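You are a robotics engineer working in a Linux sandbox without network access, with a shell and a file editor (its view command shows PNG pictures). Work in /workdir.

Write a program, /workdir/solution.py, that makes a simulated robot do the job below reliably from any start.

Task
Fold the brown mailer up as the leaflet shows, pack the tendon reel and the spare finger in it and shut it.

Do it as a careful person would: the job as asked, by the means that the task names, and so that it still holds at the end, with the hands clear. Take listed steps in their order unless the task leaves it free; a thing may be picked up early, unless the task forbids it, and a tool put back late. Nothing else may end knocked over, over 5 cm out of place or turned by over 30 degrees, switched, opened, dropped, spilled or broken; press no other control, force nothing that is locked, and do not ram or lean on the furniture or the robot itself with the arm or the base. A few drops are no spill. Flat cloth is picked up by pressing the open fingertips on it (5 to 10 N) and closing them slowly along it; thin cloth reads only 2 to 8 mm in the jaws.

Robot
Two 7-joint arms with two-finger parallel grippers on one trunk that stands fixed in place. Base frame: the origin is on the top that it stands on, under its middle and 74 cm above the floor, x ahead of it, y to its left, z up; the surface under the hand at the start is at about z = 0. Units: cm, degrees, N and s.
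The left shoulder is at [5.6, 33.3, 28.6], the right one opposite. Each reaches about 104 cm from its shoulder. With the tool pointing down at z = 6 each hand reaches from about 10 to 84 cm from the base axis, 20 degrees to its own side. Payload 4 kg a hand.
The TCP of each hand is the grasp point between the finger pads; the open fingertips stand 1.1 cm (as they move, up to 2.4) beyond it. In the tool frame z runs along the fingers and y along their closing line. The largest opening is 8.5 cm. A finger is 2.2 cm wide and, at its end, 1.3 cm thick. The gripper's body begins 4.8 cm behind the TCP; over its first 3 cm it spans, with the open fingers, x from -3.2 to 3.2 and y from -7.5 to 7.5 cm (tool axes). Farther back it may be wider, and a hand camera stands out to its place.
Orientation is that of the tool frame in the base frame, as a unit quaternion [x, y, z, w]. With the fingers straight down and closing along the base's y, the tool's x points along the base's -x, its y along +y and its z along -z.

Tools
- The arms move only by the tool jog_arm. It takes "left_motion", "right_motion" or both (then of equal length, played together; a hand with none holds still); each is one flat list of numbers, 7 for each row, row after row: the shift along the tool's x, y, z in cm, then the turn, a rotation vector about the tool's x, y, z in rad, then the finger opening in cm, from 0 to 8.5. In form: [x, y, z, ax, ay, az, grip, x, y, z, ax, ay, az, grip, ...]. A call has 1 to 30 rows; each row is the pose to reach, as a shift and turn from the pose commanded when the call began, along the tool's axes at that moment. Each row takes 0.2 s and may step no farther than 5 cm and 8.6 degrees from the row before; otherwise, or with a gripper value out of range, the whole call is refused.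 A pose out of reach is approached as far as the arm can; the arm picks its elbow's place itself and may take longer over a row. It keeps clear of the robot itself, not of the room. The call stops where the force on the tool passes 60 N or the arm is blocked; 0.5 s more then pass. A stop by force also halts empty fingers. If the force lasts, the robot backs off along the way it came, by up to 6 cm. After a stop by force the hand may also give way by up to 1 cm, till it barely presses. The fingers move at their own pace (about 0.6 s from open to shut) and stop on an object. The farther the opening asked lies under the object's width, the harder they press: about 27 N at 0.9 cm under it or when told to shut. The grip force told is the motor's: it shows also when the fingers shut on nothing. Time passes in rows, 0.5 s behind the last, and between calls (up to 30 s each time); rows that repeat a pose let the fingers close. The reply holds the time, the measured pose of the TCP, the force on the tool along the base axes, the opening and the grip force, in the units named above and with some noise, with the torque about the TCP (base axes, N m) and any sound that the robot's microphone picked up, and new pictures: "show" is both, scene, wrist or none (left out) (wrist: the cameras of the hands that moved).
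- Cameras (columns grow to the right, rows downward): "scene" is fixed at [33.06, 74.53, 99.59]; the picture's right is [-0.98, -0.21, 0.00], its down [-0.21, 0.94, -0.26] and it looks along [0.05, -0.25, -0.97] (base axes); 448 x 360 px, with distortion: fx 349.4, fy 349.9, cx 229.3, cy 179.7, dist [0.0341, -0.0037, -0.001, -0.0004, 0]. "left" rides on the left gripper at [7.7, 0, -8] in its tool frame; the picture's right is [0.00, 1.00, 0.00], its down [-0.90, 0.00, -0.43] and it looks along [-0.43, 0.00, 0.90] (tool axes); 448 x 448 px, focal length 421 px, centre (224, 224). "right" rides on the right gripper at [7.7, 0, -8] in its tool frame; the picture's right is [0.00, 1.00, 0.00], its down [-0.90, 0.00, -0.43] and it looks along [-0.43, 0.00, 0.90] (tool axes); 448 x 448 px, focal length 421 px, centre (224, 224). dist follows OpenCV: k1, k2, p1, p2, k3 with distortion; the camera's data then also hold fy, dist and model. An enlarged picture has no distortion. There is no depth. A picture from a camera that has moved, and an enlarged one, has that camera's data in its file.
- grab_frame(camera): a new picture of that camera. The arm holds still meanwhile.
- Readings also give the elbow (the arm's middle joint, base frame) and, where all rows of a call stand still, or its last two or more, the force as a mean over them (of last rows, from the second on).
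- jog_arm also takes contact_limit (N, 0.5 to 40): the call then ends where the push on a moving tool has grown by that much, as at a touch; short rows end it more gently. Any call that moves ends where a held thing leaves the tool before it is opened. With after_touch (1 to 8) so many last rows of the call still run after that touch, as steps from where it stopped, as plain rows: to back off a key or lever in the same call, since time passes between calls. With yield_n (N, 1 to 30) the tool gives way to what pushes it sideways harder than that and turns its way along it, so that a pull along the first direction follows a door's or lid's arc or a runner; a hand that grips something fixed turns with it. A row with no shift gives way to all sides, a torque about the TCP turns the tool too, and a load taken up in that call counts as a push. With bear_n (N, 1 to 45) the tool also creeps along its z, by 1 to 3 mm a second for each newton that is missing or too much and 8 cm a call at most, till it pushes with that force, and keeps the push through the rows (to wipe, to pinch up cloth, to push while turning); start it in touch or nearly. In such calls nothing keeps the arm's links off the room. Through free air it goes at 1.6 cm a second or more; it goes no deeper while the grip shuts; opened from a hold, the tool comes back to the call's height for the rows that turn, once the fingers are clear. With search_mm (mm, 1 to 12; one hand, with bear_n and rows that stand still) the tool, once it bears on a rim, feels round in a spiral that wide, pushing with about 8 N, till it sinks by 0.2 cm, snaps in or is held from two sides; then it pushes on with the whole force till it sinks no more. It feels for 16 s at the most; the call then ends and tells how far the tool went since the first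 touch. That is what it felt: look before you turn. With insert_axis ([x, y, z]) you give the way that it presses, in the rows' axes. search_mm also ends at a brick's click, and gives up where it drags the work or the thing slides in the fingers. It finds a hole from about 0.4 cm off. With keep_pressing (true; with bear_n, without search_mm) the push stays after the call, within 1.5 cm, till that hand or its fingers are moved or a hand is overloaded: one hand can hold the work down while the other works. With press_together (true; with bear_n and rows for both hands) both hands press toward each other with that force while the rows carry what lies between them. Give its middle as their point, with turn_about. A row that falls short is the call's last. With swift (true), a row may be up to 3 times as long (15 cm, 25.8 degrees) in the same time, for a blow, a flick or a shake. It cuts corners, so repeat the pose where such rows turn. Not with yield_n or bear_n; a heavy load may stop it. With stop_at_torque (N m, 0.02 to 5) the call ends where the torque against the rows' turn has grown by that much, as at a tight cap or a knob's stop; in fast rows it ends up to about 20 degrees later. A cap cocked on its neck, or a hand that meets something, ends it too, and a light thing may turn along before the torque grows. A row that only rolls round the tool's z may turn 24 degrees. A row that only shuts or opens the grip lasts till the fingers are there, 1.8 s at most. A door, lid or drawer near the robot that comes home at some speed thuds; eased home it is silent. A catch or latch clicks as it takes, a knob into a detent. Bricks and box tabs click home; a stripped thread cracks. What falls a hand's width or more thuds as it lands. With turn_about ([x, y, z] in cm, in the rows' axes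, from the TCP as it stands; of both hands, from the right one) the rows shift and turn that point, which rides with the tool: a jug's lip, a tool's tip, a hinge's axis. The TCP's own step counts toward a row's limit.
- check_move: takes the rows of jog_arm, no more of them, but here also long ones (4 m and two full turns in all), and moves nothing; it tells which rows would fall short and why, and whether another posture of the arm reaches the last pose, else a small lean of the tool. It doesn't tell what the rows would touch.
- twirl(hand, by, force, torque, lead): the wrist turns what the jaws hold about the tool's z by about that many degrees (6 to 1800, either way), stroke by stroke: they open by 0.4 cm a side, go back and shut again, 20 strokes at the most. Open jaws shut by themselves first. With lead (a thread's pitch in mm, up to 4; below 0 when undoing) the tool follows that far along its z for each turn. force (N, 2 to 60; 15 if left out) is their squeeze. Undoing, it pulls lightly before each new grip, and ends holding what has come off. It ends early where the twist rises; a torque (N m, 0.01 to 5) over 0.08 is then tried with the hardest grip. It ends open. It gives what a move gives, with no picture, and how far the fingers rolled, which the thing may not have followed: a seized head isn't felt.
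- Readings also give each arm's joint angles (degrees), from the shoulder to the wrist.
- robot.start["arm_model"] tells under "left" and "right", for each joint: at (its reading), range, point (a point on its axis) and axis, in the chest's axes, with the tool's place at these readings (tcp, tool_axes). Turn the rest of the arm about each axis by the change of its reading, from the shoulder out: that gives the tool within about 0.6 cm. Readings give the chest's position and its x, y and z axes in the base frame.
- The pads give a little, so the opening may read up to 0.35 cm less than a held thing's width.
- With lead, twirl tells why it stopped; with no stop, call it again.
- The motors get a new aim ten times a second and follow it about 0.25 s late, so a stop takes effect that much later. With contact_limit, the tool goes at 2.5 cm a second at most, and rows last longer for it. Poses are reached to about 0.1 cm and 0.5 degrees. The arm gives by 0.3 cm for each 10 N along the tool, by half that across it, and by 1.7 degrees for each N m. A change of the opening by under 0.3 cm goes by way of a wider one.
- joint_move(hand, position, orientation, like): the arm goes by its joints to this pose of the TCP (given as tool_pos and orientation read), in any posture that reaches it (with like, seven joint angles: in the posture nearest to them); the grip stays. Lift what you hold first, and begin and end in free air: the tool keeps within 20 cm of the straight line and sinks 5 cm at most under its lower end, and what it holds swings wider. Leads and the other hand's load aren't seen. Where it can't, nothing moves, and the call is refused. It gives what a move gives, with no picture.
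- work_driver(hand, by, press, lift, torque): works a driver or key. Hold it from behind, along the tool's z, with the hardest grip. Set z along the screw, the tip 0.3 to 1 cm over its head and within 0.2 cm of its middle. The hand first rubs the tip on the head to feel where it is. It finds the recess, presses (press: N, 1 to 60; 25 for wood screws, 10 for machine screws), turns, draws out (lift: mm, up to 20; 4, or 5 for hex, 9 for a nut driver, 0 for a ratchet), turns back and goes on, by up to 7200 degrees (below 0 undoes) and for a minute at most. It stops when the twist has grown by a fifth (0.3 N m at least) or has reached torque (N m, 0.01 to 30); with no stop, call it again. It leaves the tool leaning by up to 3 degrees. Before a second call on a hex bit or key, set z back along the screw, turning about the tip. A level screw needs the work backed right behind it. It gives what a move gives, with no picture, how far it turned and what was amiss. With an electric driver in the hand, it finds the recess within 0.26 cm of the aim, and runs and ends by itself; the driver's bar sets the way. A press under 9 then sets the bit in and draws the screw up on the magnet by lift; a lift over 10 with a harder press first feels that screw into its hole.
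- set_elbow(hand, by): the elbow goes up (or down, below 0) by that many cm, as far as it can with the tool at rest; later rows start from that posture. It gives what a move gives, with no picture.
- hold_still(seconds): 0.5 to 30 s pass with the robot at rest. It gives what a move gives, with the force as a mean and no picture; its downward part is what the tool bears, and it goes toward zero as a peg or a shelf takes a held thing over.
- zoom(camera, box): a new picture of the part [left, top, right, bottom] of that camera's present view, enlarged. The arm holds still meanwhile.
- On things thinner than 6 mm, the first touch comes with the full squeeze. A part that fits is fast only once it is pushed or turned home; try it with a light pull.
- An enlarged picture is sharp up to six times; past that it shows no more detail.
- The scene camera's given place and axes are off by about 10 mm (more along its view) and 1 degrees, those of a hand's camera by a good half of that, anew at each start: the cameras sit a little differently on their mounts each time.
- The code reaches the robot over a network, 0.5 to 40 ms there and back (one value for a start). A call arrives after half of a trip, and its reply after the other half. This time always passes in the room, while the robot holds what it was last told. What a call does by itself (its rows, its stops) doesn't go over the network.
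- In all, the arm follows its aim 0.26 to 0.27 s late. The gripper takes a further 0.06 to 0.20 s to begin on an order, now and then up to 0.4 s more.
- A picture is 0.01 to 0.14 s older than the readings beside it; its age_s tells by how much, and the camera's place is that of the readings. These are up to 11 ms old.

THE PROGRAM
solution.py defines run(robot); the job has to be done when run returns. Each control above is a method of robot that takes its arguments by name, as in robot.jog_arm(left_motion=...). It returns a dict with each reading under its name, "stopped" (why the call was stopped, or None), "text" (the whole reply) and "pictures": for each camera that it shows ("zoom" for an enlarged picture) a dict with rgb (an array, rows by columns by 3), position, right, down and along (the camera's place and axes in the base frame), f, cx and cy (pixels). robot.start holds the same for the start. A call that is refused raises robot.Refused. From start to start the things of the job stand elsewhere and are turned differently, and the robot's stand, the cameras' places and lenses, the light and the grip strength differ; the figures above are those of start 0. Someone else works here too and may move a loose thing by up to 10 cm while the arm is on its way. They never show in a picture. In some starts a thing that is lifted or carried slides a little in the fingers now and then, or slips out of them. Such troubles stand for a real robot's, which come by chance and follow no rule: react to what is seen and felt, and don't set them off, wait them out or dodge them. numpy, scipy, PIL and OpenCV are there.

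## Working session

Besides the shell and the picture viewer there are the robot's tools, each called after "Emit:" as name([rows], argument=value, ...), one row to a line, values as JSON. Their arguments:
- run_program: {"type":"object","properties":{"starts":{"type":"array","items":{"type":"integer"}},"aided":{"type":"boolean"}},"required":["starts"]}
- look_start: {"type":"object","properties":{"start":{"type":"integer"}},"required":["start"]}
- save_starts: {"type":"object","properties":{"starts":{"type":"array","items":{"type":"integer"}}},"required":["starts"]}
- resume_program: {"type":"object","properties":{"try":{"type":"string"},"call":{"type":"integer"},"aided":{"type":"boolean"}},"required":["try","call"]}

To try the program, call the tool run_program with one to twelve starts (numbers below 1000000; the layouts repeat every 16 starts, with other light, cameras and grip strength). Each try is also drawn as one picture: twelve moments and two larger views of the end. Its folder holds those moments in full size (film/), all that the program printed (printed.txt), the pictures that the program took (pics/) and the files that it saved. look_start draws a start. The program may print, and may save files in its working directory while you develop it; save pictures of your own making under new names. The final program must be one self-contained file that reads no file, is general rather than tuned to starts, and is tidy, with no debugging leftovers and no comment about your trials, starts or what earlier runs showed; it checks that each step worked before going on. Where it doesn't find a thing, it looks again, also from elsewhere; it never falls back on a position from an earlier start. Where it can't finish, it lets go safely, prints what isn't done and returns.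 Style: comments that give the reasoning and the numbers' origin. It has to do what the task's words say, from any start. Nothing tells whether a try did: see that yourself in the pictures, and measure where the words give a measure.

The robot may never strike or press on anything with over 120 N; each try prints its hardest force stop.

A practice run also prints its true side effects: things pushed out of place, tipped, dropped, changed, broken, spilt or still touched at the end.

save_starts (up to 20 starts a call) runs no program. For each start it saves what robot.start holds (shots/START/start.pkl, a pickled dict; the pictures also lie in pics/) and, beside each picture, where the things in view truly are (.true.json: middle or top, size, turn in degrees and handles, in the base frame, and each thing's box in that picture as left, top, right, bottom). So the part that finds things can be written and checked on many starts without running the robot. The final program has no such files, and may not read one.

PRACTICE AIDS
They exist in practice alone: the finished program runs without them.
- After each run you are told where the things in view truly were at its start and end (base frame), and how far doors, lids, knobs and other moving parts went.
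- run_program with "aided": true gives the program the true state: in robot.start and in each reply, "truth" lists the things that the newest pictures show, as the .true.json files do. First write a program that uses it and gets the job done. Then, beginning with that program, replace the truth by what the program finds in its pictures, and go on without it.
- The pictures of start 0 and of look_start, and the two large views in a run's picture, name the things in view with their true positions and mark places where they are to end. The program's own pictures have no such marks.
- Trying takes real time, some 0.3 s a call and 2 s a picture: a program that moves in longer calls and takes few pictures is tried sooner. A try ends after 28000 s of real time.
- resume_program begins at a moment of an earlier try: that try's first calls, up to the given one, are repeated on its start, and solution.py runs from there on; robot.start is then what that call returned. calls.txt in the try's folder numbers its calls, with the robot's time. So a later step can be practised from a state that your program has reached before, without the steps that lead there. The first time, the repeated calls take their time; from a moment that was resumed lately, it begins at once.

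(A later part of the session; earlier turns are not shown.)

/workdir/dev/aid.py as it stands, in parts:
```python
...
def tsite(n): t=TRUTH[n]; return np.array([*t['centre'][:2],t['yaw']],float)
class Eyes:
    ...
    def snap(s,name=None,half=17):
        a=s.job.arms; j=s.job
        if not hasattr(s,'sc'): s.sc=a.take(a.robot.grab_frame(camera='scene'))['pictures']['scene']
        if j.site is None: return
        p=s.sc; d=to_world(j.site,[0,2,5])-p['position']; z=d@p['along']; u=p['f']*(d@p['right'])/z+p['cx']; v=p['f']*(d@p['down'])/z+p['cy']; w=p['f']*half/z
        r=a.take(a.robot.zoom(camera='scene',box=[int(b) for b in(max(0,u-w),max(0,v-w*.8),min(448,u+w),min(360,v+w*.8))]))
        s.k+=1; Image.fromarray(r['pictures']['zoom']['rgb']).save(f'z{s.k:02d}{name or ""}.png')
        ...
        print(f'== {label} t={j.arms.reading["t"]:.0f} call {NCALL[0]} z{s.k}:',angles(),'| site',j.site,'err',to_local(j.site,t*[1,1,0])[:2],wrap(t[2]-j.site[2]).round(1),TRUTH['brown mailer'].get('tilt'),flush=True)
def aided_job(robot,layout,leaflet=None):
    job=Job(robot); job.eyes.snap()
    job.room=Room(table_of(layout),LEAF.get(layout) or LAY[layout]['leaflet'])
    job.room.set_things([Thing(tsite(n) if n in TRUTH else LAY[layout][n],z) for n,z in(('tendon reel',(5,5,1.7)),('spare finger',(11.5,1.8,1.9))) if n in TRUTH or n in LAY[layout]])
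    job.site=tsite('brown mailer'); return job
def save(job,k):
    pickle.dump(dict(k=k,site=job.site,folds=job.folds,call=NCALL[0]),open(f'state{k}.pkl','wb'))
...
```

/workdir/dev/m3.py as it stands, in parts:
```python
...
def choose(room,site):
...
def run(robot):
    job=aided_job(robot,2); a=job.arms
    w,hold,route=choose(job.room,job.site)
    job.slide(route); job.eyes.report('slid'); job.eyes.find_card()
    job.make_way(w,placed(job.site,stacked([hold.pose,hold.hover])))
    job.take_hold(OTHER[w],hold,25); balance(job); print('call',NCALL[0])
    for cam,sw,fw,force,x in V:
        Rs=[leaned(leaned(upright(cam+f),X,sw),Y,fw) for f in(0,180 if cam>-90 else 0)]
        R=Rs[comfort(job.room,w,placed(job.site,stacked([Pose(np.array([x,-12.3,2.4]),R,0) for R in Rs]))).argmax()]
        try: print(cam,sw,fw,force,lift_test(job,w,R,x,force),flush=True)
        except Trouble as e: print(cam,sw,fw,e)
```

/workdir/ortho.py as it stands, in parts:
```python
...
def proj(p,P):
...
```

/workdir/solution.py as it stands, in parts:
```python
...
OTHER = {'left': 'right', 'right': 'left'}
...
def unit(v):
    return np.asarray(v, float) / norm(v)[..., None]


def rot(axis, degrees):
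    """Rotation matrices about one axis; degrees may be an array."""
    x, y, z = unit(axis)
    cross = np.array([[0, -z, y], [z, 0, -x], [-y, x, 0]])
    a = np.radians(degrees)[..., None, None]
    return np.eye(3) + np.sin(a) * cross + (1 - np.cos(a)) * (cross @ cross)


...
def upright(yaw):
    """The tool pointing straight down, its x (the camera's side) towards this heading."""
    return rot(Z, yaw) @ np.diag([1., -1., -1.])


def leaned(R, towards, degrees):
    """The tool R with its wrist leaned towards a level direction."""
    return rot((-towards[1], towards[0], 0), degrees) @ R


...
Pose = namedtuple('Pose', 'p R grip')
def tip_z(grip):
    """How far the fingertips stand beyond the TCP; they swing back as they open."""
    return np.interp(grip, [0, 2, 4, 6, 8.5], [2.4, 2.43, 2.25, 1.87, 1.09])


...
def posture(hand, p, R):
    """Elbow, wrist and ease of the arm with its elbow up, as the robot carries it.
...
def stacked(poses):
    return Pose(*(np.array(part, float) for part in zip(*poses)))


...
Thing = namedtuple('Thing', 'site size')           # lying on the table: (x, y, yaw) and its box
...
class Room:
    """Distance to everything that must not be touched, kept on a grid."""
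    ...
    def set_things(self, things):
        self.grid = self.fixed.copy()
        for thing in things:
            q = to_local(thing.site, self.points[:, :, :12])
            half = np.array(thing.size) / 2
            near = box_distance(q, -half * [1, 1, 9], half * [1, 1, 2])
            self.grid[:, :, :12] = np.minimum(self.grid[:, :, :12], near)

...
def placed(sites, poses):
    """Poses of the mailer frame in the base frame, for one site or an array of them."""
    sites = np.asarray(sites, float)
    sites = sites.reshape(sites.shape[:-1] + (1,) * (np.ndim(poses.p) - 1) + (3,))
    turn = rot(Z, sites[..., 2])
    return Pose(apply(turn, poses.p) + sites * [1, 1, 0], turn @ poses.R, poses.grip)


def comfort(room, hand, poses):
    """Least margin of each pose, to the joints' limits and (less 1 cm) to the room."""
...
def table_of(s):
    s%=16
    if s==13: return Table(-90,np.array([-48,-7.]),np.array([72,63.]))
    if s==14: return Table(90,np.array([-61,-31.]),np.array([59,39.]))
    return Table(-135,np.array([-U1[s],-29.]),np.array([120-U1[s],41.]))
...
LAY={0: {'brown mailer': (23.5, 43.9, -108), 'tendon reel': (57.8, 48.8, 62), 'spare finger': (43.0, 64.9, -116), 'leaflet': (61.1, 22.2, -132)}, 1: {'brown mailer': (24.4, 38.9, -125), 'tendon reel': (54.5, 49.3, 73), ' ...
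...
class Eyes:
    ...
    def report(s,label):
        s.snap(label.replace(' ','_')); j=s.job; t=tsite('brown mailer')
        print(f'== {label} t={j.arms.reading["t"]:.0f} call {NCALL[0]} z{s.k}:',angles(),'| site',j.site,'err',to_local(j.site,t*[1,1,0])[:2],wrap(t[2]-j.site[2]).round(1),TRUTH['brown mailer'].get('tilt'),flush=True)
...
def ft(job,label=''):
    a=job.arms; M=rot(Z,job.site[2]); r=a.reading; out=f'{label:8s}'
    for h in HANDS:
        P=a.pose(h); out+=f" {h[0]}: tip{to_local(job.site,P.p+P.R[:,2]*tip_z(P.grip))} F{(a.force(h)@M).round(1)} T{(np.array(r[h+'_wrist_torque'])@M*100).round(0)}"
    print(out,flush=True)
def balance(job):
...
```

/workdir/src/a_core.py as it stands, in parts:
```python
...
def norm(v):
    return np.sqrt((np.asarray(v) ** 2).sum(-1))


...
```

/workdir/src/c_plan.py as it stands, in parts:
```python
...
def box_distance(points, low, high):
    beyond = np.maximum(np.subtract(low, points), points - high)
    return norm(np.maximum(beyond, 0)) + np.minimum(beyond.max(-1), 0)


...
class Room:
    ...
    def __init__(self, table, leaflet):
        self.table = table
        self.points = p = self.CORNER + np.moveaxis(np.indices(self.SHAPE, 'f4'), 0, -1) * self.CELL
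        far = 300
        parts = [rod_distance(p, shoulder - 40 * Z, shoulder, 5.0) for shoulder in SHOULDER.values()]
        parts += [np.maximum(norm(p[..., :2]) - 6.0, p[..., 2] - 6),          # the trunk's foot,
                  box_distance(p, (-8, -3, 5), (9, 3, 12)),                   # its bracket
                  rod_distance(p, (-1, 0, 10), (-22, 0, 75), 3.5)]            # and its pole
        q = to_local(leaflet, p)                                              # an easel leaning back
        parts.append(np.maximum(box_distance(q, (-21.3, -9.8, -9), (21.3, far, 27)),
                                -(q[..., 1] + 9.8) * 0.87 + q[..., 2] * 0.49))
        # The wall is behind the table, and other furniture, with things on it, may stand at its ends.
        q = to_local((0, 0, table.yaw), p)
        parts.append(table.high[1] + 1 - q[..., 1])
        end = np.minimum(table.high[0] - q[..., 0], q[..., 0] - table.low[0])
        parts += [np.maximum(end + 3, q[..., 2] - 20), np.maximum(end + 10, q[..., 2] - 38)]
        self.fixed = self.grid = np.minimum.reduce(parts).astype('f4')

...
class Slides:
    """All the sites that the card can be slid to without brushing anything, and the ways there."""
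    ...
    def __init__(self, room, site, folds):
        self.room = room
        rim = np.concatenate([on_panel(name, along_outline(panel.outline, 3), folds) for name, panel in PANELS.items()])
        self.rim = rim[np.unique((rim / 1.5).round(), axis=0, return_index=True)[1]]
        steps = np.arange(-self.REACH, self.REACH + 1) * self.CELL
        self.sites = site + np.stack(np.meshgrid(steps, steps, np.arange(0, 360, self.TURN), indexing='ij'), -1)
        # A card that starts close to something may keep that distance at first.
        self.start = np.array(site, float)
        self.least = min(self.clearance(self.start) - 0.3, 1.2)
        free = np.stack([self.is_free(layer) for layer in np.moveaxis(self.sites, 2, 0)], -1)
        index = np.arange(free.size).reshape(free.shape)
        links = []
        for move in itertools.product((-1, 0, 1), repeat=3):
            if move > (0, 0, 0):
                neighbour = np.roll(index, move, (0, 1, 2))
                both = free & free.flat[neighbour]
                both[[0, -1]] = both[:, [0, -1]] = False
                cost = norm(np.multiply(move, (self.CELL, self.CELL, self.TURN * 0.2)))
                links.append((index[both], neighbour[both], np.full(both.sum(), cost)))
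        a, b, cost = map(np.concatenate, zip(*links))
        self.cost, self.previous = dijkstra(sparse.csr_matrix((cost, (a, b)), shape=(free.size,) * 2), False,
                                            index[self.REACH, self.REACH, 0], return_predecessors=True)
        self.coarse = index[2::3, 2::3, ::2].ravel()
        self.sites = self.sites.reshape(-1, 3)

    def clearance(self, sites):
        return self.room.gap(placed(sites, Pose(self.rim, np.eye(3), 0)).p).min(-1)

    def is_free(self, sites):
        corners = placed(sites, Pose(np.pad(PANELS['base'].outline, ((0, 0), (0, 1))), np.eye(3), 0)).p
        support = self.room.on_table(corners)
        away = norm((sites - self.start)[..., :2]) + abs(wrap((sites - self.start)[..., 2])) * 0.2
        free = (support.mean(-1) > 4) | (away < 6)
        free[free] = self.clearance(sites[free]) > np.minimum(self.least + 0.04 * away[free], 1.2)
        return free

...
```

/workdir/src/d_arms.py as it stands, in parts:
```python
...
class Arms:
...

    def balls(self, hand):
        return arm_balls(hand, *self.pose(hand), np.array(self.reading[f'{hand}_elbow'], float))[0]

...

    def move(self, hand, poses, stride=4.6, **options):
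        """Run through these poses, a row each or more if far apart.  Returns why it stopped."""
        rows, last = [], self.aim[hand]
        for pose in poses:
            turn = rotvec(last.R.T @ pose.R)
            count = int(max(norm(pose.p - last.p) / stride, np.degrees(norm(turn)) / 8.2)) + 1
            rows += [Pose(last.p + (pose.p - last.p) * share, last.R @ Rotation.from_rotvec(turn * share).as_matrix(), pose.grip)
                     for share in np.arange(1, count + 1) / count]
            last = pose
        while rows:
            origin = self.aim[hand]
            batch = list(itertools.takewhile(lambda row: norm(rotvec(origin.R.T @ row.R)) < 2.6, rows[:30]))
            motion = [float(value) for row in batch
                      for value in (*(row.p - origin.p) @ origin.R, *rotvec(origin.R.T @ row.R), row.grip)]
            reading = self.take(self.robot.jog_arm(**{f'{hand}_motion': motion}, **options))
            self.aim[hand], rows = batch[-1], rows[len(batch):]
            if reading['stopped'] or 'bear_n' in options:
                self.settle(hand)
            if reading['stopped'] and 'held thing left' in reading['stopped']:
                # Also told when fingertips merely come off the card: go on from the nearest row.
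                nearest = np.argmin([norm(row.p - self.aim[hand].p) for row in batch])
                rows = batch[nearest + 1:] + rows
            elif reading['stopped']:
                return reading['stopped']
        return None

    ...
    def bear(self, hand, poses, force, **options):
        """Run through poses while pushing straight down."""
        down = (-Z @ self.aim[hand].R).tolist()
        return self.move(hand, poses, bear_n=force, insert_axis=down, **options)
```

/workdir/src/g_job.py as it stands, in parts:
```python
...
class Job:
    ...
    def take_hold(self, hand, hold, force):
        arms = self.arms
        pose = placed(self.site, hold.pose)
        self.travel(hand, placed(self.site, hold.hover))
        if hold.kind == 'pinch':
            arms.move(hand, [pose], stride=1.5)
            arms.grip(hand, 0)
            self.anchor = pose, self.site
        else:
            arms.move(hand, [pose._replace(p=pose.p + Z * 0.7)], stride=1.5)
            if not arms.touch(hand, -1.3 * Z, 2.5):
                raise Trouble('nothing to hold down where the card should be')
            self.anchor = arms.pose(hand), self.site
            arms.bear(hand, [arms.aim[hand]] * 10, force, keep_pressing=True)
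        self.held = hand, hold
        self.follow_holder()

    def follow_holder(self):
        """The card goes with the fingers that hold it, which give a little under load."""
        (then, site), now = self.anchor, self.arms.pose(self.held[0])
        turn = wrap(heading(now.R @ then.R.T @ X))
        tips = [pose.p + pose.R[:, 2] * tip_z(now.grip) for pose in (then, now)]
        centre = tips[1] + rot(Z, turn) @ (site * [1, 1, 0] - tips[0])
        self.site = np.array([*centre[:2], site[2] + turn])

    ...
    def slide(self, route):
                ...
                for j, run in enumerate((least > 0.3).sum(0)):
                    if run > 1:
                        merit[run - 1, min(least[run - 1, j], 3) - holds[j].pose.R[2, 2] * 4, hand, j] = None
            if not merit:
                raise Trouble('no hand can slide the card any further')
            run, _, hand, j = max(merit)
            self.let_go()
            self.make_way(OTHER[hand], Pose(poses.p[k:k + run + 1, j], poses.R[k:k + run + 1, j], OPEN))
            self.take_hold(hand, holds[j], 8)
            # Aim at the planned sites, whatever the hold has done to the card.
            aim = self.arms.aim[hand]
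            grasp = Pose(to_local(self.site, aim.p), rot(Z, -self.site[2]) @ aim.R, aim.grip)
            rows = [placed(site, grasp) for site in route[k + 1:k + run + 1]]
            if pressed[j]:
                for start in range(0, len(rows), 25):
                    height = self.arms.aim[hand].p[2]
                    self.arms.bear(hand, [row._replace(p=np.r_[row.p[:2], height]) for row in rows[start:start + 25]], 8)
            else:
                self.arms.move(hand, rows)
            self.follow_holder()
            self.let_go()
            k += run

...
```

```bash
cd /workdir && sed -i 's/aided_job(robot,2)/aided_job(robot,13)/' dev/m3.py && ./build dev/m3.py && cat > /tmp/t.py <<'E'
exec(open('solution.py').read())
lay=13
room=Room(table_of(lay),LAY[lay]['leaflet']); site=np.array(LAY[lay]['brown mailer'],float)
room.set_things([Thing(LAY[lay][n],z) for n,z in(('tendon reel',(5,5,1.7)),('spare finger',(11.5,1.8,1.9)))])
w,h,route=choose(room,site); s=route[-1]
print(comfort(room,OTHER[w],placed(s,stacked([h.pose,h.hover]))))
for cam,sw,fw,force,x in V:
    Rs=[leaned(leaned(upright(cam+f),X,sw),Y,fw) for f in(0,180 if cam>-90 else 0)]
    P=placed(s,stacked([Pose(np.array([x,-12.3,2.4]),R,0) for R in Rs]))
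    print(cam,sw,fw,comfort(room,w,P),posture(w,P.p,P.R)[2])
E
python /tmp/t.py
```

```text
-1.3640976482537899 left [ 18.5  -1.1 -30. ] 18.684833585297206
[5.76 6.65]
-90 0 0 [-0.48 -0.48] [5.48 5.48]
-90 0 0 [-0.48 -0.48] [5.48 5.48]
-90 0 10 [-0.83 -0.83] [1.24 1.24]
-90 14 0 [0.55 0.55] [10.55 10.55]
-90 14 10 [0.24 0.24] [7.64 7.64]
-90 -14 0 [-1.18 -1.18] [2.6 2.6]
-90 28 0 [1.87 1.87] [16.01 16.01]
-45 0 0 [ 1.03 -2.49] [ 5.48 -2.49]
0 0 0 [ 0.94 -0.46] [5.48 5.48]
0 14 0 [2.74 1.41] [10.55  4.15]
0 0 10 [-0.31 -1.94] [1.24 1.24]
0 0 0 [ 0.94 -0.46] [5.48 5.48]
```

Emit:
run_program(starts=[13], aided=true)

```text
start 13: the program ran to its end; ended at 42 s after 18 calls; force stops 0; side effects: wh mailer is still touched; picture: runs/023_start13/film.png
truly, at the start (base frame, cm): brown mailer middle [12.5, 10.9, 0.1], turned -80.0 degrees; tendon reel middle [18.9, 32.5, 0.9], turned -85.0 degrees; brown mailer inside top [12.8, 11.0, 0.3], turned -80.0 degrees; spare finger middle [33.0, 35.0, 1.0], turned -45.0 degrees; leaflet middle [49.2, 5.1, 13.3], turned -93.0 degrees; brown mailer right lid wing middle [30.1, 3.8, 0.1], turned to 0.0 degrees (shut 90.0, open 0.0); brown mailer tuck flap middle [36.0, 14.9, 0.1], turned to -0.0 degrees (shut 90.0, open 0.0); brown mailer lid middle [28.4, 13.6, 0.1], turned to -0.0 degrees (shut 90.0, open 0.0); brown mailer right back ear middle [22.1, 1.7, 0.1], turned to 0.0 degrees (shut 90.0, open 0.0); lid middle [15.0, 62.0, 27.4], turned -90.0 degrees; brown mailer back wall middle [20.5, 12.3, 0.1], turned to -0.0 degrees (shut 90.0, open 0.0); silica gel jar middle [15.0, 62.0, 21.9], turned -90.0 degrees; brown mailer left lid wing middle [26.8, 23.4, 0.1], turned to 0.0 degrees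 (shut 90.0, open 0.0); brown mailer right outer wall middle [14.4, -0.7, 0.1], turned to -0.0 degrees (shut 90.0, open 0.0); brown mailer right wall top middle [15.0, -3.9, 0.1], turned to -0.0 degrees (shut 90.0, open 0.0); brown mailer right inner wall middle [15.5, -7.1, 0.1], turned to -0.0 degrees (shut 90.0, open 0.0)
truly, at the end (base frame, cm): brown mailer middle [13.0, 5.9, 0.1], turned -70.0 degrees; tendon reel middle [18.9, 32.5, 0.9], turned -85.0 degrees; brown mailer inside top [13.4, 6.0, 0.3], turned -70.0 degrees; spare finger middle [33.0, 35.0, 1.0], turned -45.0 degrees; brown mailer back wall middle [20.7, 8.7, 0.1], turned to 0.0 degrees (shut 90.0, open 0.0); brown mailer left back ear middle [16.9, 18.6, 0.1], turned to 0.4 degrees (shut 90.0, open 0.0); brown mailer right back ear middle [24.2, -1.4, 0.1], turned to 0.3 degrees (shut 90.0, open 0.0); brown mailer lid middle [28.2, 11.4, 0.1], turned to 0.0 degrees (shut 90.0, open 0.0); brown mailer left outer wall middle [9.0, 16.9, 0.1], turned to 0.0 degrees (shut 90.0, open 0.0); brown mailer front wall middle [5.4, 3.1, 0.1], turned to 0.1 degrees (shut 90.0, open 0.0); brown mailer right outer wall middle [17.0, -5.1, 0.1], turned to 0.1 degrees (shut 90.0, open 0.0); brown mailer left lid wing middle [24.8, 20.8, 0.1], turned to 0.2 degrees (shut 90.0, open 0.0); brown mailer left wall top middle [7.8, 20.0, 0.1], turned to -0.0 degrees (shut 90.0, open 0.0); brown mailer right lid wing middle [31.7, 2.1, 0.1], turned to 0.1 degrees (shut 90.0, open 0.0); brown mailer right wall top middle [18.2, -8.2, 0.1], turned to -0.0 degrees (shut 90.0, open 0.0); brown mailer left front ear middle [1.8, 13.2, 0.1], turned to 0.2 degrees (shut 90.0, open 0.0)
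truly, parts that move: brown mailer right lid wing turns from 90 (shut) to 0 (open) degrees: 0 at the start, 0 to 0.1 on the way, 0.1 at the end; brown mailer tuck flap turns from 90 (shut) to 0 (open) degrees: -0 at the start, -0 to -0 on the way, -0 at the end; brown mailer lid turns from 90 (shut) to 0 (open) degrees: -0 at the start, -0 to -0 on the way, 0 at the end; brown mailer right back ear turns from 90 (shut) to 0 (open) degrees: 0 at the start, 0 to 0.3 on the way, 0.3 at the end; brown mailer back wall turns from 90 (shut) to 0 (open) degrees: -0 at the start, -0 to -0 on the way, 0 at the end; brown mailer left lid wing turns from 90 (shut) to 0 (open) degrees: 0 at the start, 0 to 0.3 on the way, 0.2 at the end; brown mailer right outer wall turns from 90 (shut) to 0 (open) degrees: -0 at the start, -0 to 0.1 on the way, 0.1 at the end; brown mailer right wall top turns from 90 (shut) to 0 (open) degrees: -0 at the start, -0 to -0 on the way, -0 at the end
-1.3640976482537899 left [ 18.5  -1.1 -30. ] 18.684833585297206
== slid t=31 call 11 z1:  | site [ 18.58  -1.08 -29.87] err [-8.32  3.28] -40.1 0
  site error [-8.32  3.28] -40.1
   bal [-2.8 -4.2  0. ] 32
   bal [-1.4 -4.3  0. ] 10
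   bal [-1.  -1.3  0. ] 14
call 18
-90 0 0 no free way for the left hand
-90 0 0 no free way for the left hand
-90 0 10 no free way for the left hand
-90 14 0 no free way for the left hand
-90 14 10 no free way for the left hand
-90 -14 0 no free way for the left hand
-90 28 0 no free way for the left hand
-45 0 0 no free way for the left hand
0 0 0 no free way for the left hand
0 14 0 no free way for the left hand
0 0 10 no free way for the left hand
0 0 0 no free way for the left hand
```

View /workdir/runs/023_start13/film.png

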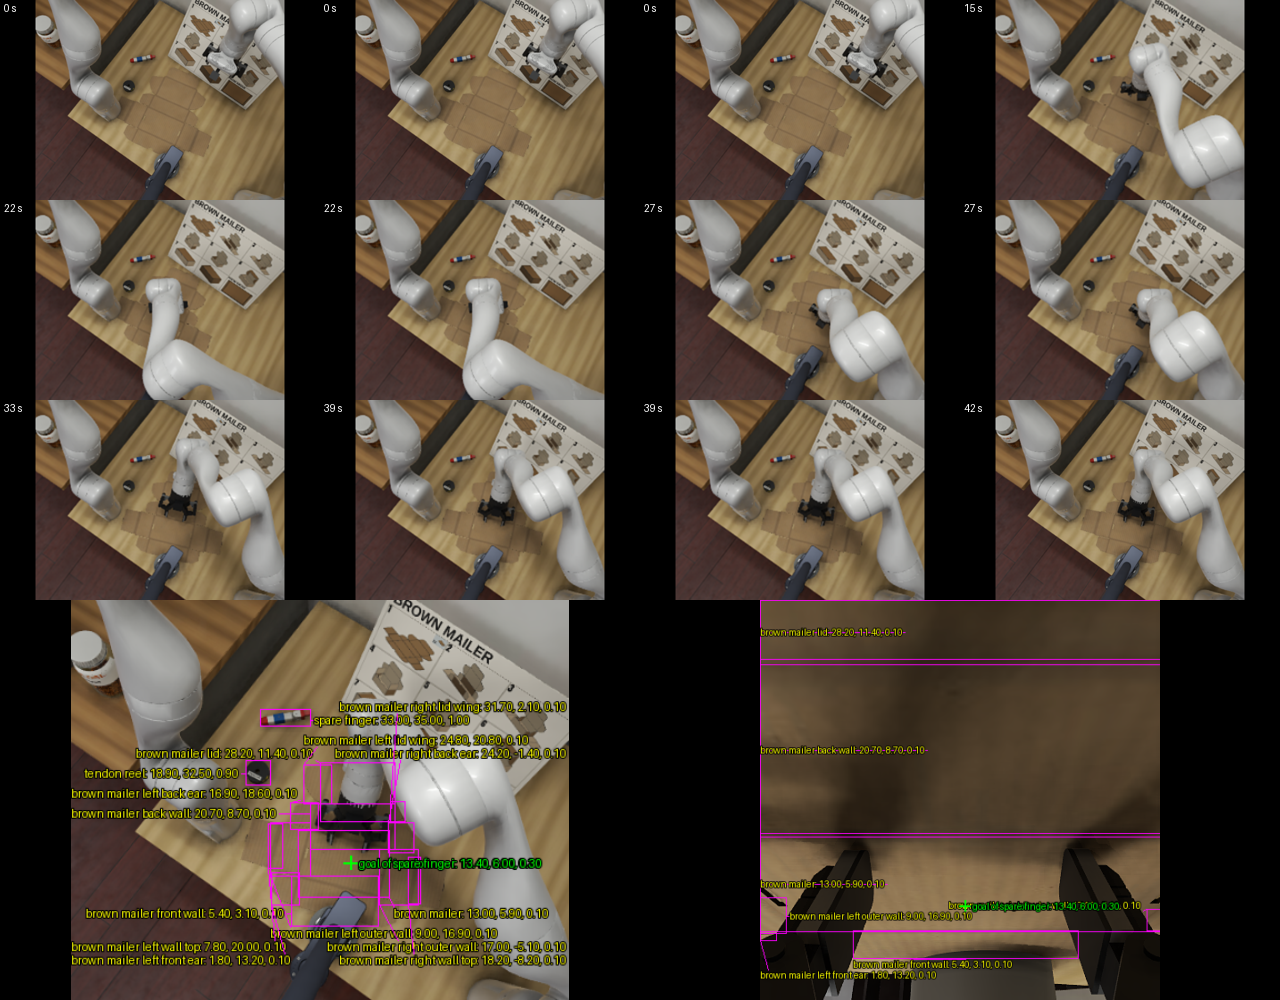

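```bash
cd /workdir && cat runs/023_start13/calls.txt | tr '\n' ';'; ls runs/023_start13/film; ./sheet v/a.png 2 1.6 runs/023_start13/film/{00_0s,04_22s,06_27s,08_33s}.png
```

```text
1 0.1 s grab_frame;2 15.1 s jog_arm;3 19.0 s jog_arm;4 20.1 s jog_arm;5 21.8 s jog_arm;6 24.3 s jog_arm;7 27.3 s jog_arm;8 29.1 s jog_arm;9 30.4 s jog_arm;10 31.3 s jog_arm;11 31.4 s zoom;12 31.5 s zoom;13 33.4 s jog_arm;14 34.5 s jog_arm;15 36.1 s jog_arm;16 38.6 s jog_arm;17 40.2 s jog_arm;18 41.7 s jog_arm;00_0s.png
01_0s.png
02_0s.png
03_15s.png
04_22s.png
05_22s.png
06_27s.png
07_27s.png
08_33s.png
09_39s.png
10_39s.png
11_42s.png
```

View /workdir/v/a.png

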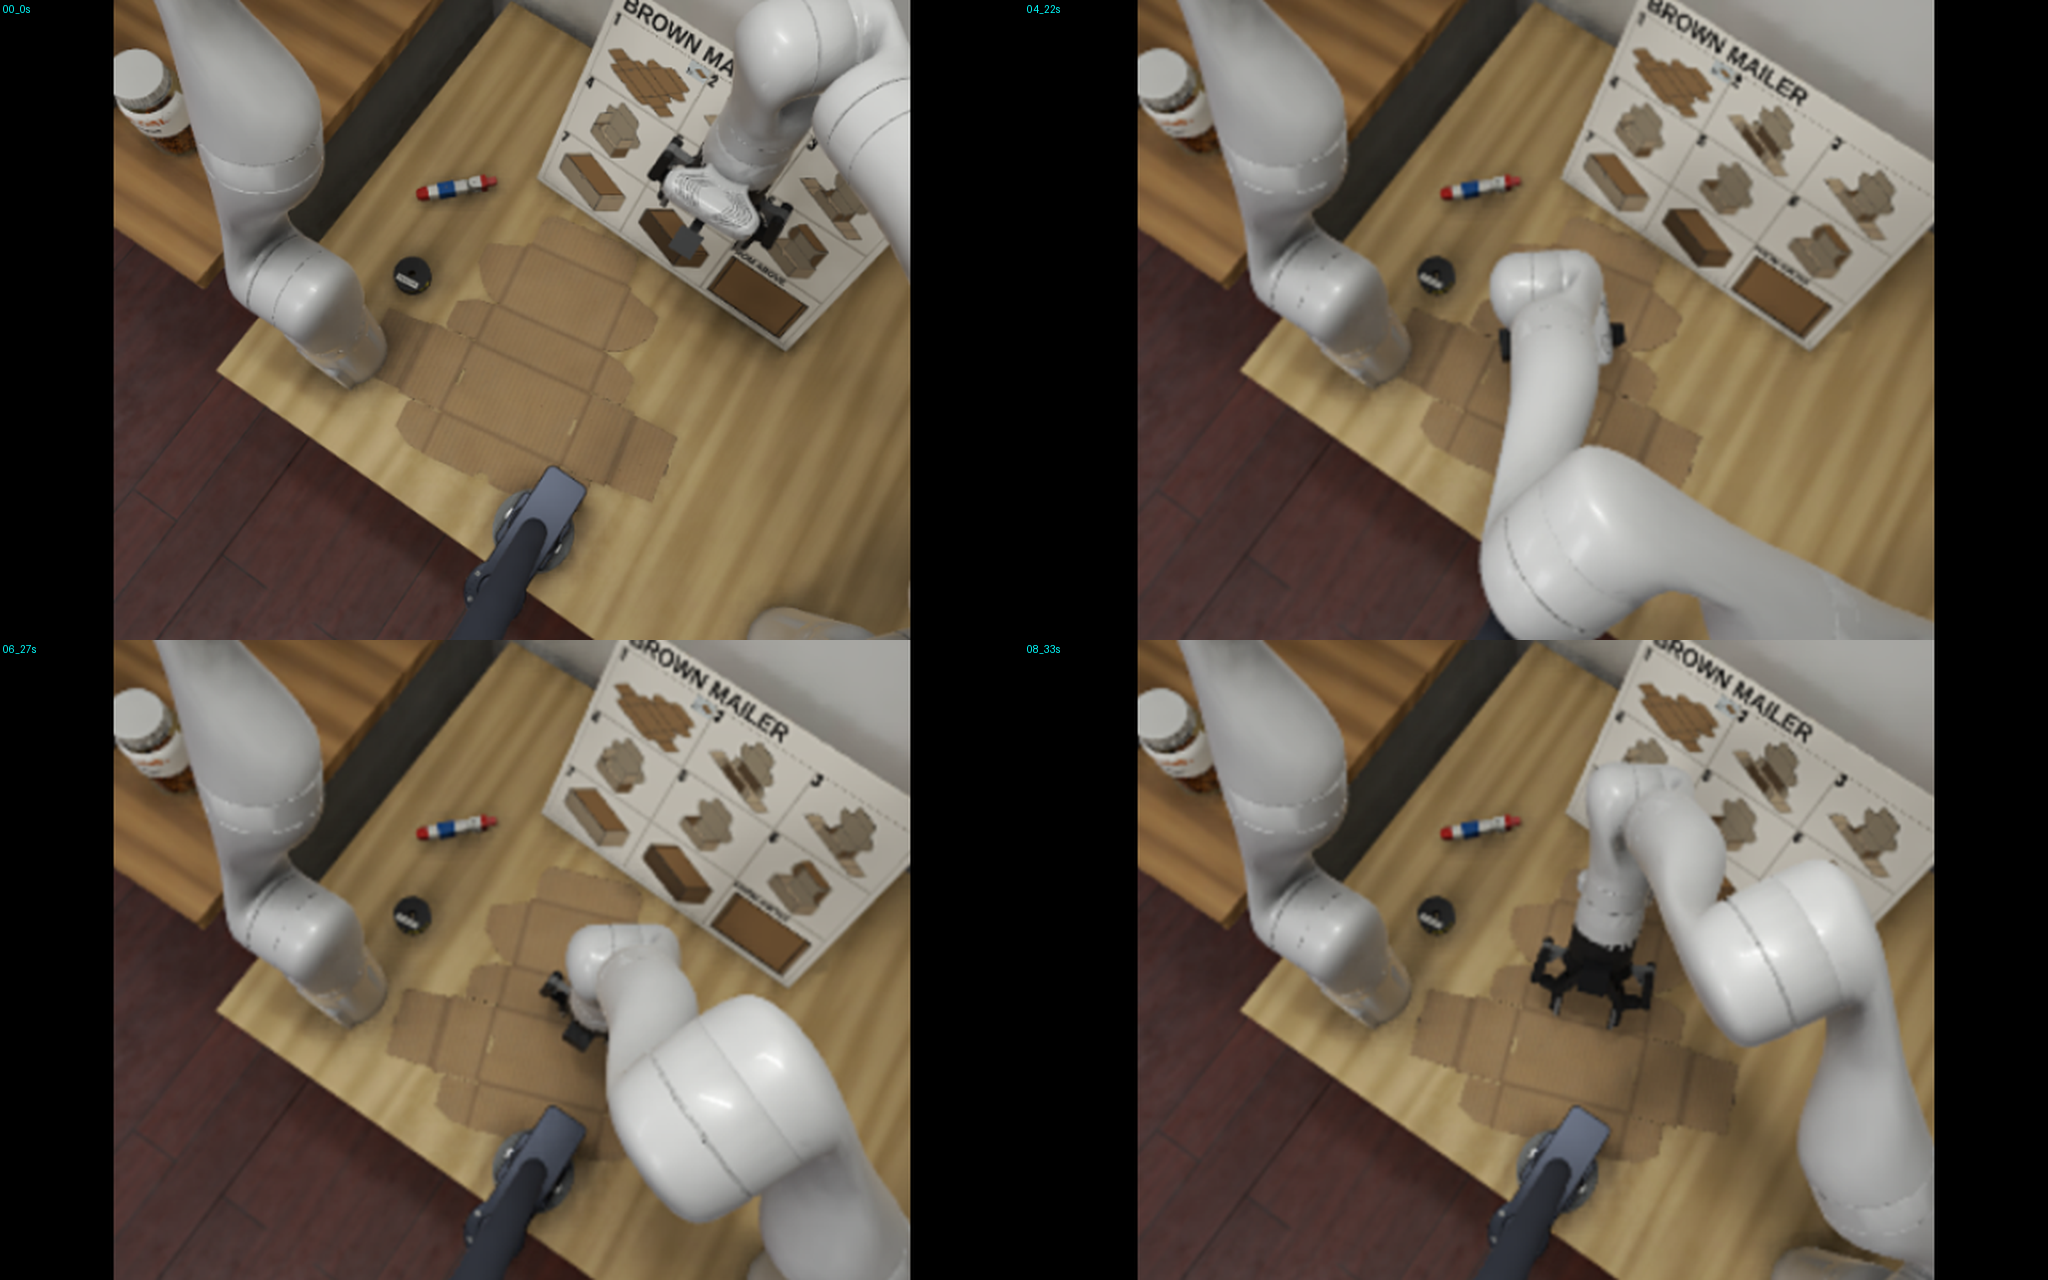

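```bash
cd /workdir && sed -n 1,60p ortho.py; python - <<'E'
import pickle,numpy as np
for s in range(16):
    p=pickle.load(open(f'/workdir/shots/{s}/start.pkl','rb'))['pictures']['scene']
    d=np.array([0,0,5.])-p['position']; z=d@p['along']; print(s,np.round(p['position']),round(p['f']),round(p['f']*(d@p['right'])/z+p['cx']),round(p['f']*(d@p['down'])/z+p['cy']),round(z))
E
```

```text
import json,pickle,numpy as np,cv2
from PIL import Image
def proj(p,P):
    d=P-p['position']; z=d@p['along']; x=d@p['right']/z; y=d@p['down']/z
    if 'dist' in p:
        k1,k2,p1,p2,k3=p['dist']; r2=x*x+y*y; k=1+k1*r2+k2*r2**2+k3*r2**3
        x,y=x*k+2*p1*x*y+p2*(r2+2*x*x), y*k+p1*(r2+2*y*y)+2*p2*x*y
        x=np.where(r2>1.2,99,x)
    u=p['f']*x+p['cx']; v=p.get('fy',p['f'])*y+p['cy']
    u=np.where(z>1,u,-99)
    return u,v
S=2.5
W=np.zeros((4*int(130*S),4*int(180*S),3),np.uint8)
for s in range(16):
    d=pickle.load(open(f'shots/{s}/start.pkl','rb'))
    h,w=int(130*S),int(180*S)
    r,c=np.mgrid[0:h,0:w]
    P=np.stack([90-r/S,90-c/S,0*r],-1)
    im=np.zeros((h,w,3),np.uint8)
    for cam in ['left','right','scene']:
        p=d['pictures'][cam]
        u,v=proj(p,P)
        a=cv2.remap(p['rgb'],u.astype('f4'),v.astype('f4'),cv2.INTER_LINEAR)
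        m=a.sum(2)>0
        im[m]=a[m]
    f=lambda x,y:(int((90-y)*S),int((90-x)*S))
    for y in(33,-33): cv2.circle(im,f(6,y),int(5*S),(255,0,0),1)
    for x in range(-20,90,20):
        for y in range(-80,90,20): cv2.circle(im,f(x,y),1,(0,255,255),-1)
    cv2.circle(im,f(0,0),3,(0,255,0),-1)
    cv2.putText(im,str(s),(5,20),0,0.7,(255,255,0),2)
    W[(s//4)*h:(s//4+1)*h,(s%4)*w:(s%4+1)*w]=im
Image.fromarray(W).save('v/a.png')
0 [ 33.  75. 100.] 349 385 53 108
1 [ 72. 105.  69.] 433 227 97 140
2 [45. 98. 88.] 484 314 9 127
3 [ 26. 132. 104.] 484 334 108 162
4 [ 50. 115.  65.] 431 334 99 133
5 [-54.  27.  35.] 374 467 288 55
6 [ -6.  42. 130.] 484 400 323 120
7 [ 32. 126.  49.] 484 340 137 133
8 [ 38.  69. 101.] 300 314 58 111
9 [ -2.  49. 132.] 484 413 290 124
10 [28. 78. 97.] 338 393 81 108
11 [21. 96. 81.] 469 340 100 119
12 [35. 83. 83.] 484 283 88 116
13 [ -1.   2. 102.] 435 241 300 93
14 [ 40. -11.  99.] 402 377 225 96
15 [ 3. 58. 96.] 419 520 350 84
```

```bash
cd /workdir && cat > /tmp/t.py <<'E'
import pickle,numpy as np,cv2
from PIL import Image
exec(open('ortho.py').read().split('S=2.5')[0])
out=[]
for s in (13,14,10,12,7,6):
    p=pickle.load(open(f'shots/{s}/start.pkl','rb'))['pictures']['scene']
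    u,v=proj(p,np.array([0,0,8.])); w=p['f']*22/np.linalg.norm(p['position']); k=400/(2*w)
    A=np.array([[k,0,200-k*u],[0,k,200-k*v]]); im=cv2.warpAffine(p['rgb'],A,(400,400),flags=cv2.INTER_CUBIC)
    im=(255*(im/255.)**.7).astype('u1')
    def dr(P,c):
        U,V=proj(p,np.array(P,float)); cv2.polylines(im,[np.stack([k*U+A[0,2],k*V+A[1,2]],-1).astype('i4')],False,c,1)
    t=np.linspace(0,6.29,30)
    dr(np.stack([4.5*np.cos(t),4.5*np.sin(t),0*t],-1),(0,255,0))
    dr([[0,0,0],[10,0,0]],(255,0,0)); dr([[0,0,0],[0,0,10]],(0,255,255))
    out.append(im)
Image.fromarray(np.vstack([np.hstack(out[:3]),np.hstack(out[3:])])).save('v/a.png')
E
python /tmp/t.py
```

```text
(no output)
```

View /workdir/v/a.png

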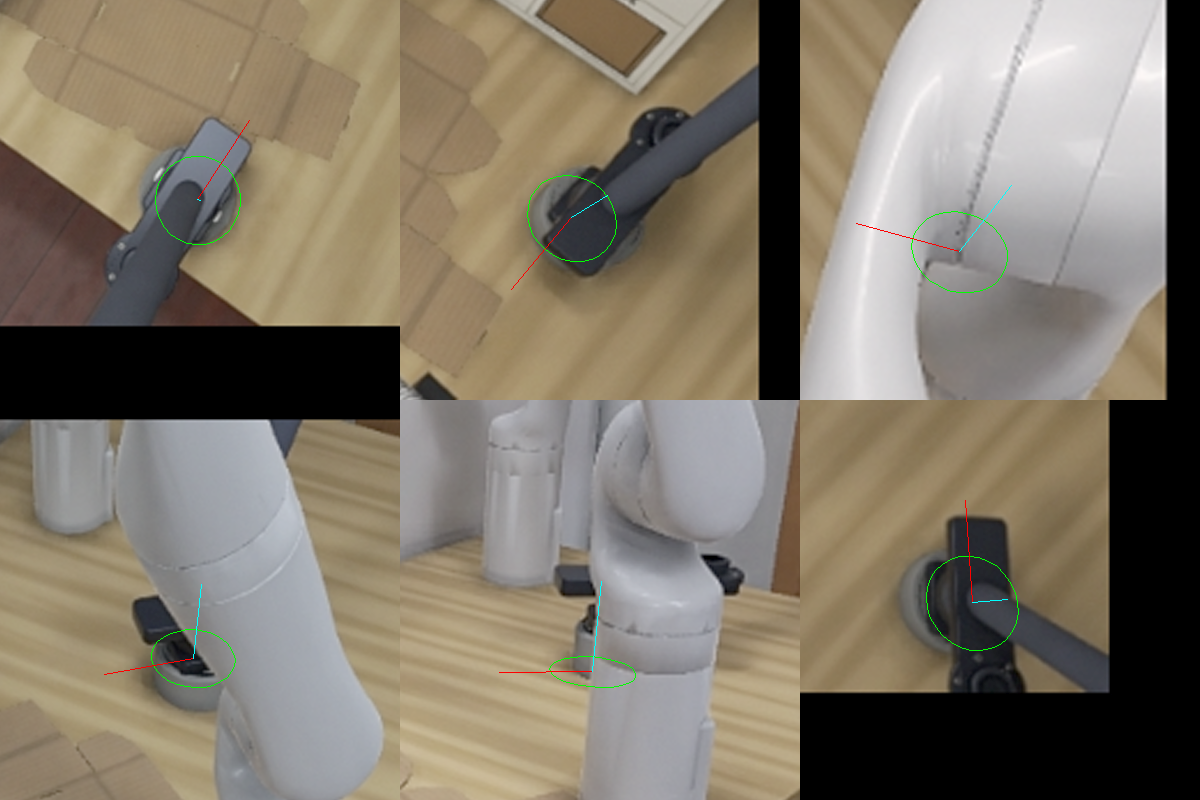

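```bash
cd /workdir && python - <<'E'
s=open('src/c_plan.py').read()
s=s.replace("np.maximum(norm(p[..., :2]) - 6.0, p[..., 2] - 6),          # the trunk's foot,","np.maximum(norm(p[..., :2] + (1.5, 0)) - 4.6, p[..., 2] - 9),   # the trunk's foot,")
s=s.replace("box_distance(p, (-8, -3, 5), (9, 3, 12)),  ","box_distance(p, (-12, -3, 8), (8, 3, 13)),  ")
s=s.replace("shoulder, 5.0) for","shoulder, 4.7) for")
s=s.replace("self.least = min(self.clearance(self.start) - 0.3, 1.2)","self.least = min(self.clearance(self.start) - 0.15, 1.2)").replace("self.least + 0.04 * away[free]","self.least + 0.08 * away[free]")
open('src/c_plan.py','w').write(s)
s=open('src/g_job.py').read()
s=s.replace("""            self.take_hold(hand, holds[j], 8)
""","""            self.take_hold(hand, holds[j], 14)
""")
s=s.replace("""            rows = [placed(site, grasp) for site in route[k + 1:k + run + 1]]
            if pressed[j]:
                for start in range(0, len(rows), 25):
                    height = self.arms.aim[hand].p[2]
                    self.arms.bear(hand, [row._replace(p=np.r_[row.p[:2], height]) for row in rows[start:start + 25]], 8)
""","""            rows = [placed(site, grasp) for site in route[k + 1:k + run + 1]]
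            if pressed[j]:
                for start in range(0, len(rows), 6):
                    height = self.arms.aim[hand].p[2]
                    self.arms.bear(hand, [row._replace(p=np.r_[row.p[:2], height]) for row in rows[start:start + 6]], 14,
                                   stride=0.7, swing=3, keep_pressing=True)
                    self.follow_holder(); ft(self); self.eyes.report('sl')
""")
s=s.replace("""            arms.bear(hand, [arms.aim[hand]] * 10, force, keep_pressing=True)
        self.held = hand, hold
""","""            arms.bear(hand, [arms.aim[hand]] * 8, force, keep_pressing=True)
            self.even_out(hand, force)
        self.held = hand, hold
""")
s=s.replace("""    def follow_holder(self):""","""    def even_out(self, hand, force):
        \"\"\"The arm twists under load: share the push between both tips and take out any drag.\"\"\"
        arms = self.arms
        for _ in range(3):
            pose, push, aim = arms.pose(hand), arms.force(hand), arms.aim[hand]
            tip = pose.p + pose.R[:, 2] * tip_z(pose.grip)
            axis = unit(np.cross(pose.R[:, 1], Z))
            torque = (arms.torque(hand) - np.cross(tip - pose.p, push)) @ axis
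            if abs(torque) < 0.8 * force and norm(push[:2]) < 0.15 * force:
                break
            turn = rot(axis, torque * 0.02)                       # the wrist gives 0.017 degrees per N cm
            evened = Pose(tip + turn @ (aim.p - tip) + push * [1, 1, 0] / 35, turn @ aim.R, aim.grip)
            arms.bear(hand, [evened] * 4, force, keep_pressing=True)

    def follow_holder(self):""")
open('src/g_job.py','w').write(s)
s=open('src/d_arms.py').read()
s=s.replace("""    def balls(self, hand):""","""    def torque(self, hand):
        \"\"\"About the TCP, in N cm.\"\"\"
        return np.array(self.reading[f'{hand}_wrist_torque'], float) * 100

    def balls(self, hand):""").replace("stride=4.6, **options","stride=4.6, swing=8.2, **options").replace("norm(turn)) / 8.2))","norm(turn)) / swing))")
open('src/d_arms.py','w').write(s)
s=open('dev/m3.py').read()
s=s.replace("; balance(job)","")
open('dev/m3.py','w').write(s)
E
./build dev/m3.py; python /tmp/t.py; cat > /tmp/t.py <<'E'
exec(open('solution.py').read())
for lay in (12,13):
    room=Room(table_of(lay),LAY[lay]['leaflet']); site=np.array(LAY[lay]['brown mailer'],float)
    room.set_things([Thing(LAY[lay][n],z) for n,z in(('tendon reel',(5,5,1.7)),('spare finger',(11.5,1.8,1.9)))])
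    print(Slides(room,site,{}).clearance(site))
    w,h,route=choose(room,site); s=route[-1]; print(route)
    print(comfort(room,OTHER[w],placed(s,stacked([h.pose,h.hover]))))
    for cam,sw,fw,force,x in V:
        Rs=[leaned(leaned(upright(cam+f),X,sw),Y,fw) for f in(0,180 if cam>-90 else 0)]
        P=placed(s,stacked([Pose(np.array([x,-12.3,2.4]),R,0) for R in Rs]))
        print(cam,sw,fw,comfort(room,w,P).max().round(1),end=' | ')
E
python /tmp/t.py
```

```text
-2.3558245
-2.4472403221202645 right [ 20.5  20.1 -66. ] 3.82842712474619
[[ 17.5   20.1  -76.  ]
 [ 18.5   20.1  -72.67]
 [ 19.5   20.1  -69.33]
 [ 20.5   20.1  -66.  ]]
[7.5 7.7]
-90 0 0 1.8 | -90 0 0 1.8 | -90 0 10 1.3 | -90 14 0 1.8 | -90 14 10 2.0 | -90 -14 0 -2.4 | -90 28 0 0.2 | -45 0 0 0.2 | 0 0 0 1.6 | 0 14 0 1.8 | 0 0 10 3.6 | 0 0 0 1.6 | -2.9126494
-0.24718393560735613 left [ 18.5  -4.1 -40. ] 20.22073197015945
[[ 12.5   10.9  -80.  ]
 [ 12.9    9.9  -77.33]
 [ 13.3    8.9  -74.67]
 [ 13.7    7.9  -72.  ]
 [ 14.1    6.9  -69.33]
 [ 14.5    5.9  -66.67]
 [ 14.9    4.9  -64.  ]
 [ 15.3    3.9  -61.33]
 [ 15.7    2.9  -58.67]
 [ 16.1    1.9  -56.  ]
 [ 16.5    0.9  -53.33]
 [ 16.9   -0.1  -50.67]
 [ 17.3   -1.1  -48.  ]
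 [ 17.7   -2.1  -45.33]
 [ 18.1   -3.1  -42.67]
 [ 18.5   -4.1  -40.  ]]
[7.49 8.23]
-90 0 0 1.3 | -90 0 0 1.3 | -90 0 10 0.5 | -90 14 0 2.4 | -90 14 10 1.6 | -90 -14 0 -0.0 | -90 28 0 3.5 | -45 0 0 2.1 | 0 0 0 2.3 | 0 14 0 4.2 | 0 0 10 0.8 | 0 0 0 2.3 | 
```

```bash
cd /workdir && python - <<'E'
s=open('dev/aid.py').read()
s=s.replace("""def aided_job(robot,layout,leaflet=None):
    job=Job(robot); job.eyes.snap()
""","""def aided_job(robot,layout=None):
    job=Job(robot); job.eyes.snap()
    if layout is None: layout=min(LAY,key=lambda k:norm(LAY[k]['brown mailer']-tsite('brown mailer')))
""")
open('dev/aid.py','w').write(s)
E
sed -i 's/aided_job(robot,13)/aided_job(robot)/' dev/m3.py; ./build dev/m3.py
```

```text
(no output)
```

Emit:
run_program(starts=[13], aided=true)

```text
start 13: the program ran to its end; ended at 48 s after 26 calls; force stops 0; side effects: wh mailer is still touched; picture: runs/024_start13/film.png
truly, at the start (base frame, cm): brown mailer middle [12.5, 10.9, 0.1], turned -80.0 degrees; tendon reel middle [18.9, 32.5, 0.9], turned -85.0 degrees; brown mailer inside top [12.8, 11.0, 0.3], turned -80.0 degrees; spare finger middle [33.0, 35.0, 1.0], turned -45.0 degrees; leaflet middle [49.2, 5.1, 13.3], turned -93.0 degrees; brown mailer right lid wing middle [30.1, 3.8, 0.1], turned to 0.0 degrees (shut 90.0, open 0.0); brown mailer tuck flap middle [36.0, 14.9, 0.1], turned to -0.0 degrees (shut 90.0, open 0.0); brown mailer lid middle [28.4, 13.6, 0.1], turned to -0.0 degrees (shut 90.0, open 0.0); brown mailer right back ear middle [22.1, 1.7, 0.1], turned to 0.0 degrees (shut 90.0, open 0.0); lid middle [15.0, 62.0, 27.4], turned -90.0 degrees; brown mailer back wall middle [20.5, 12.3, 0.1], turned to -0.0 degrees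 (shut 90.0, open 0.0); silica gel jar middle [15.0, 62.0, 21.9], turned -90.0 degrees; brown mailer left lid wing middle [26.8, 23.4, 0.1], turned to 0.0 degrees (shut 90.0, open 0.0); brown mailer right outer wall middle [14.4, -0.7, 0.1], turned to -0.0 degrees (shut 90.0, open 0.0); brown mailer right wall top middle [15.0, -3.9, 0.1], turned to -0.0 degrees (shut 90.0, open 0.0); brown mailer right inner wall middle [15.5, -7.1, 0.1], turned to -0.0 degrees (shut 90.0, open 0.0)
truly, at the end (base frame, cm): brown mailer middle [14.1, 2.6, 0.1], turned -65.0 degrees; tendon reel middle [18.9, 32.5, 0.9], turned -85.0 degrees; brown mailer inside top [14.4, 2.8, 0.3], turned -65.0 degrees; spare finger middle [33.0, 35.0, 1.0], turned -45.0 degrees; brown mailer back wall middle [21.5, 6.0, 0.1], turned to 0.0 degrees (shut 90.0, open 0.0); brown mailer left back ear middle [16.9, 15.6, 0.1], turned to 0.5 degrees (shut 90.0, open 0.0); brown mailer right back ear middle [25.8, -3.8, 0.1], turned to 0.1 degrees (shut 90.0, open 0.0); brown mailer lid middle [28.8, 9.3, 0.1], turned to 0.0 degrees (shut 90.0, open 0.0); brown mailer left outer wall middle [9.2, 13.3, 0.1], turned to 0.1 degrees (shut 90.0, open 0.0); brown mailer front wall middle [6.7, -0.8, 0.1], turned to 0.2 degrees (shut 90.0, open 0.0); brown mailer right outer wall middle [18.9, -8.1, 0.1], turned to 0.0 degrees (shut 90.0, open 0.0); brown mailer left lid wing middle [24.7, 18.4, 0.1], turned to 0.3 degrees (shut 90.0, open 0.0); brown mailer left wall top middle [7.8, 16.3, 0.1], turned to -0.1 degrees (shut 90.0, open 0.0); brown mailer right wall top middle [20.3, -11.1, 0.1], turned to -0.0 degrees (shut 90.0, open 0.0); brown mailer left front ear middle [2.4, 9.0, 0.1], turned to 0.0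 degrees (shut 90.0, open 0.0); brown mailer right front ear middle [11.2, -10.4, 0.2], turned to 0.2 degrees (shut 90.0, open 0.0)
truly, parts that move: brown mailer right lid wing turns from 90 (shut) to 0 (open) degrees: 0 at the start, 0 to 0.1 on the way, 0.1 at the end; brown mailer tuck flap turns from 90 (shut) to 0 (open) degrees: -0 at the start, -0 to -0 on the way, -0 at the end; brown mailer lid turns from 90 (shut) to 0 (open) degrees: -0 at the start, -0 to 0.1 on the way, 0 at the end; brown mailer right back ear turns from 90 (shut) to 0 (open) degrees: 0 at the start, 0 to 0.3 on the way, 0.1 at the end; brown mailer back wall turns from 90 (shut) to 0 (open) degrees: -0 at the start, -0 to -0 on the way, 0 at the end; brown mailer left lid wing turns from 90 (shut) to 0 (open) degrees: 0 at the start, 0 to 0.3 on the way, 0.3 at the end; brown mailer right outer wall turns from 90 (shut) to 0 (open) degrees: -0 at the start, -0 to 0.1 on the way, 0 at the end; brown mailer right wall top turns from 90 (shut) to 0 (open) degrees: -0 at the start, -0 to -0 on the way, -0 at the end
-0.24718393560735613 left [ 18.5  -4.1 -40. ] 20.22073197015945
   stop: stopped in row 5 (right hand): the held thing left the tool; the commanded pose is now the measured one
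         l: tip[-31.3   45.75  32.37] F[ 0.2 -0.2 -0.8] T[-2.  3. -5.] r: tip[3.03 2.07 0.6 ] F[-6.3 -0.5 13.8] T[ 7. 37. -1.]
== sl t=29 call 11 z1:  | site [ 14.78   5.44 -64.23] err [-2.95  0.01] -10.8 0
   stop: stopped in row 6 (right hand): the held thing left the tool; the commanded pose is now the measured one
         l: tip[-23.3   54.89  32.36] F[ 0.5 -1.   1.1] T[-3. -1. -2.] r: tip[3.03 2.07 0.57] F[-5.   1.8 12.9] T[10. 34. -6.]
== sl t=33 call 14 z2:  | site [ 17.33  -0.61 -47.83] err [-6.53  1.29] -21.2 0
   stop: stopped in row 6 (right hand): the held thing left the tool; the commanded pose is now the measured one
         l: tip[-18.98  59.42  32.36] F[ 0.7  0.4 -0.9] T[-0. -1. -2.] r: tip[3.03 2.05 0.64] F[0.2 0.2 1. ] T[ 5. -5.  2.]
== sl t=36 call 16 z3:  | site [ 18.5   -4.12 -40.22] err [-7.7   2.29] -24.8 0
== slid t=40 call 20 z4:  | site [ 18.49  -4.12 -40.29] err [-7.69  2.29] -24.7 0
  site error [-7.69  2.29] -24.7
call 26
-90 0 0 no free way for the left hand
-90 0 0 no free way for the left hand
-90 0 10 no free way for the left hand
-90 14 0 no free way for the left hand
-90 14 10 no free way for the left hand
-90 -14 0 no free way for the left hand
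-90 28 0 no free way for the left hand
-45 0 0 no free way for the left hand
0 0 0 no free way for the left hand
0 14 0 no free way for the left hand
0 0 10 no free way for the left hand
0 0 0 no free way for the left hand
```

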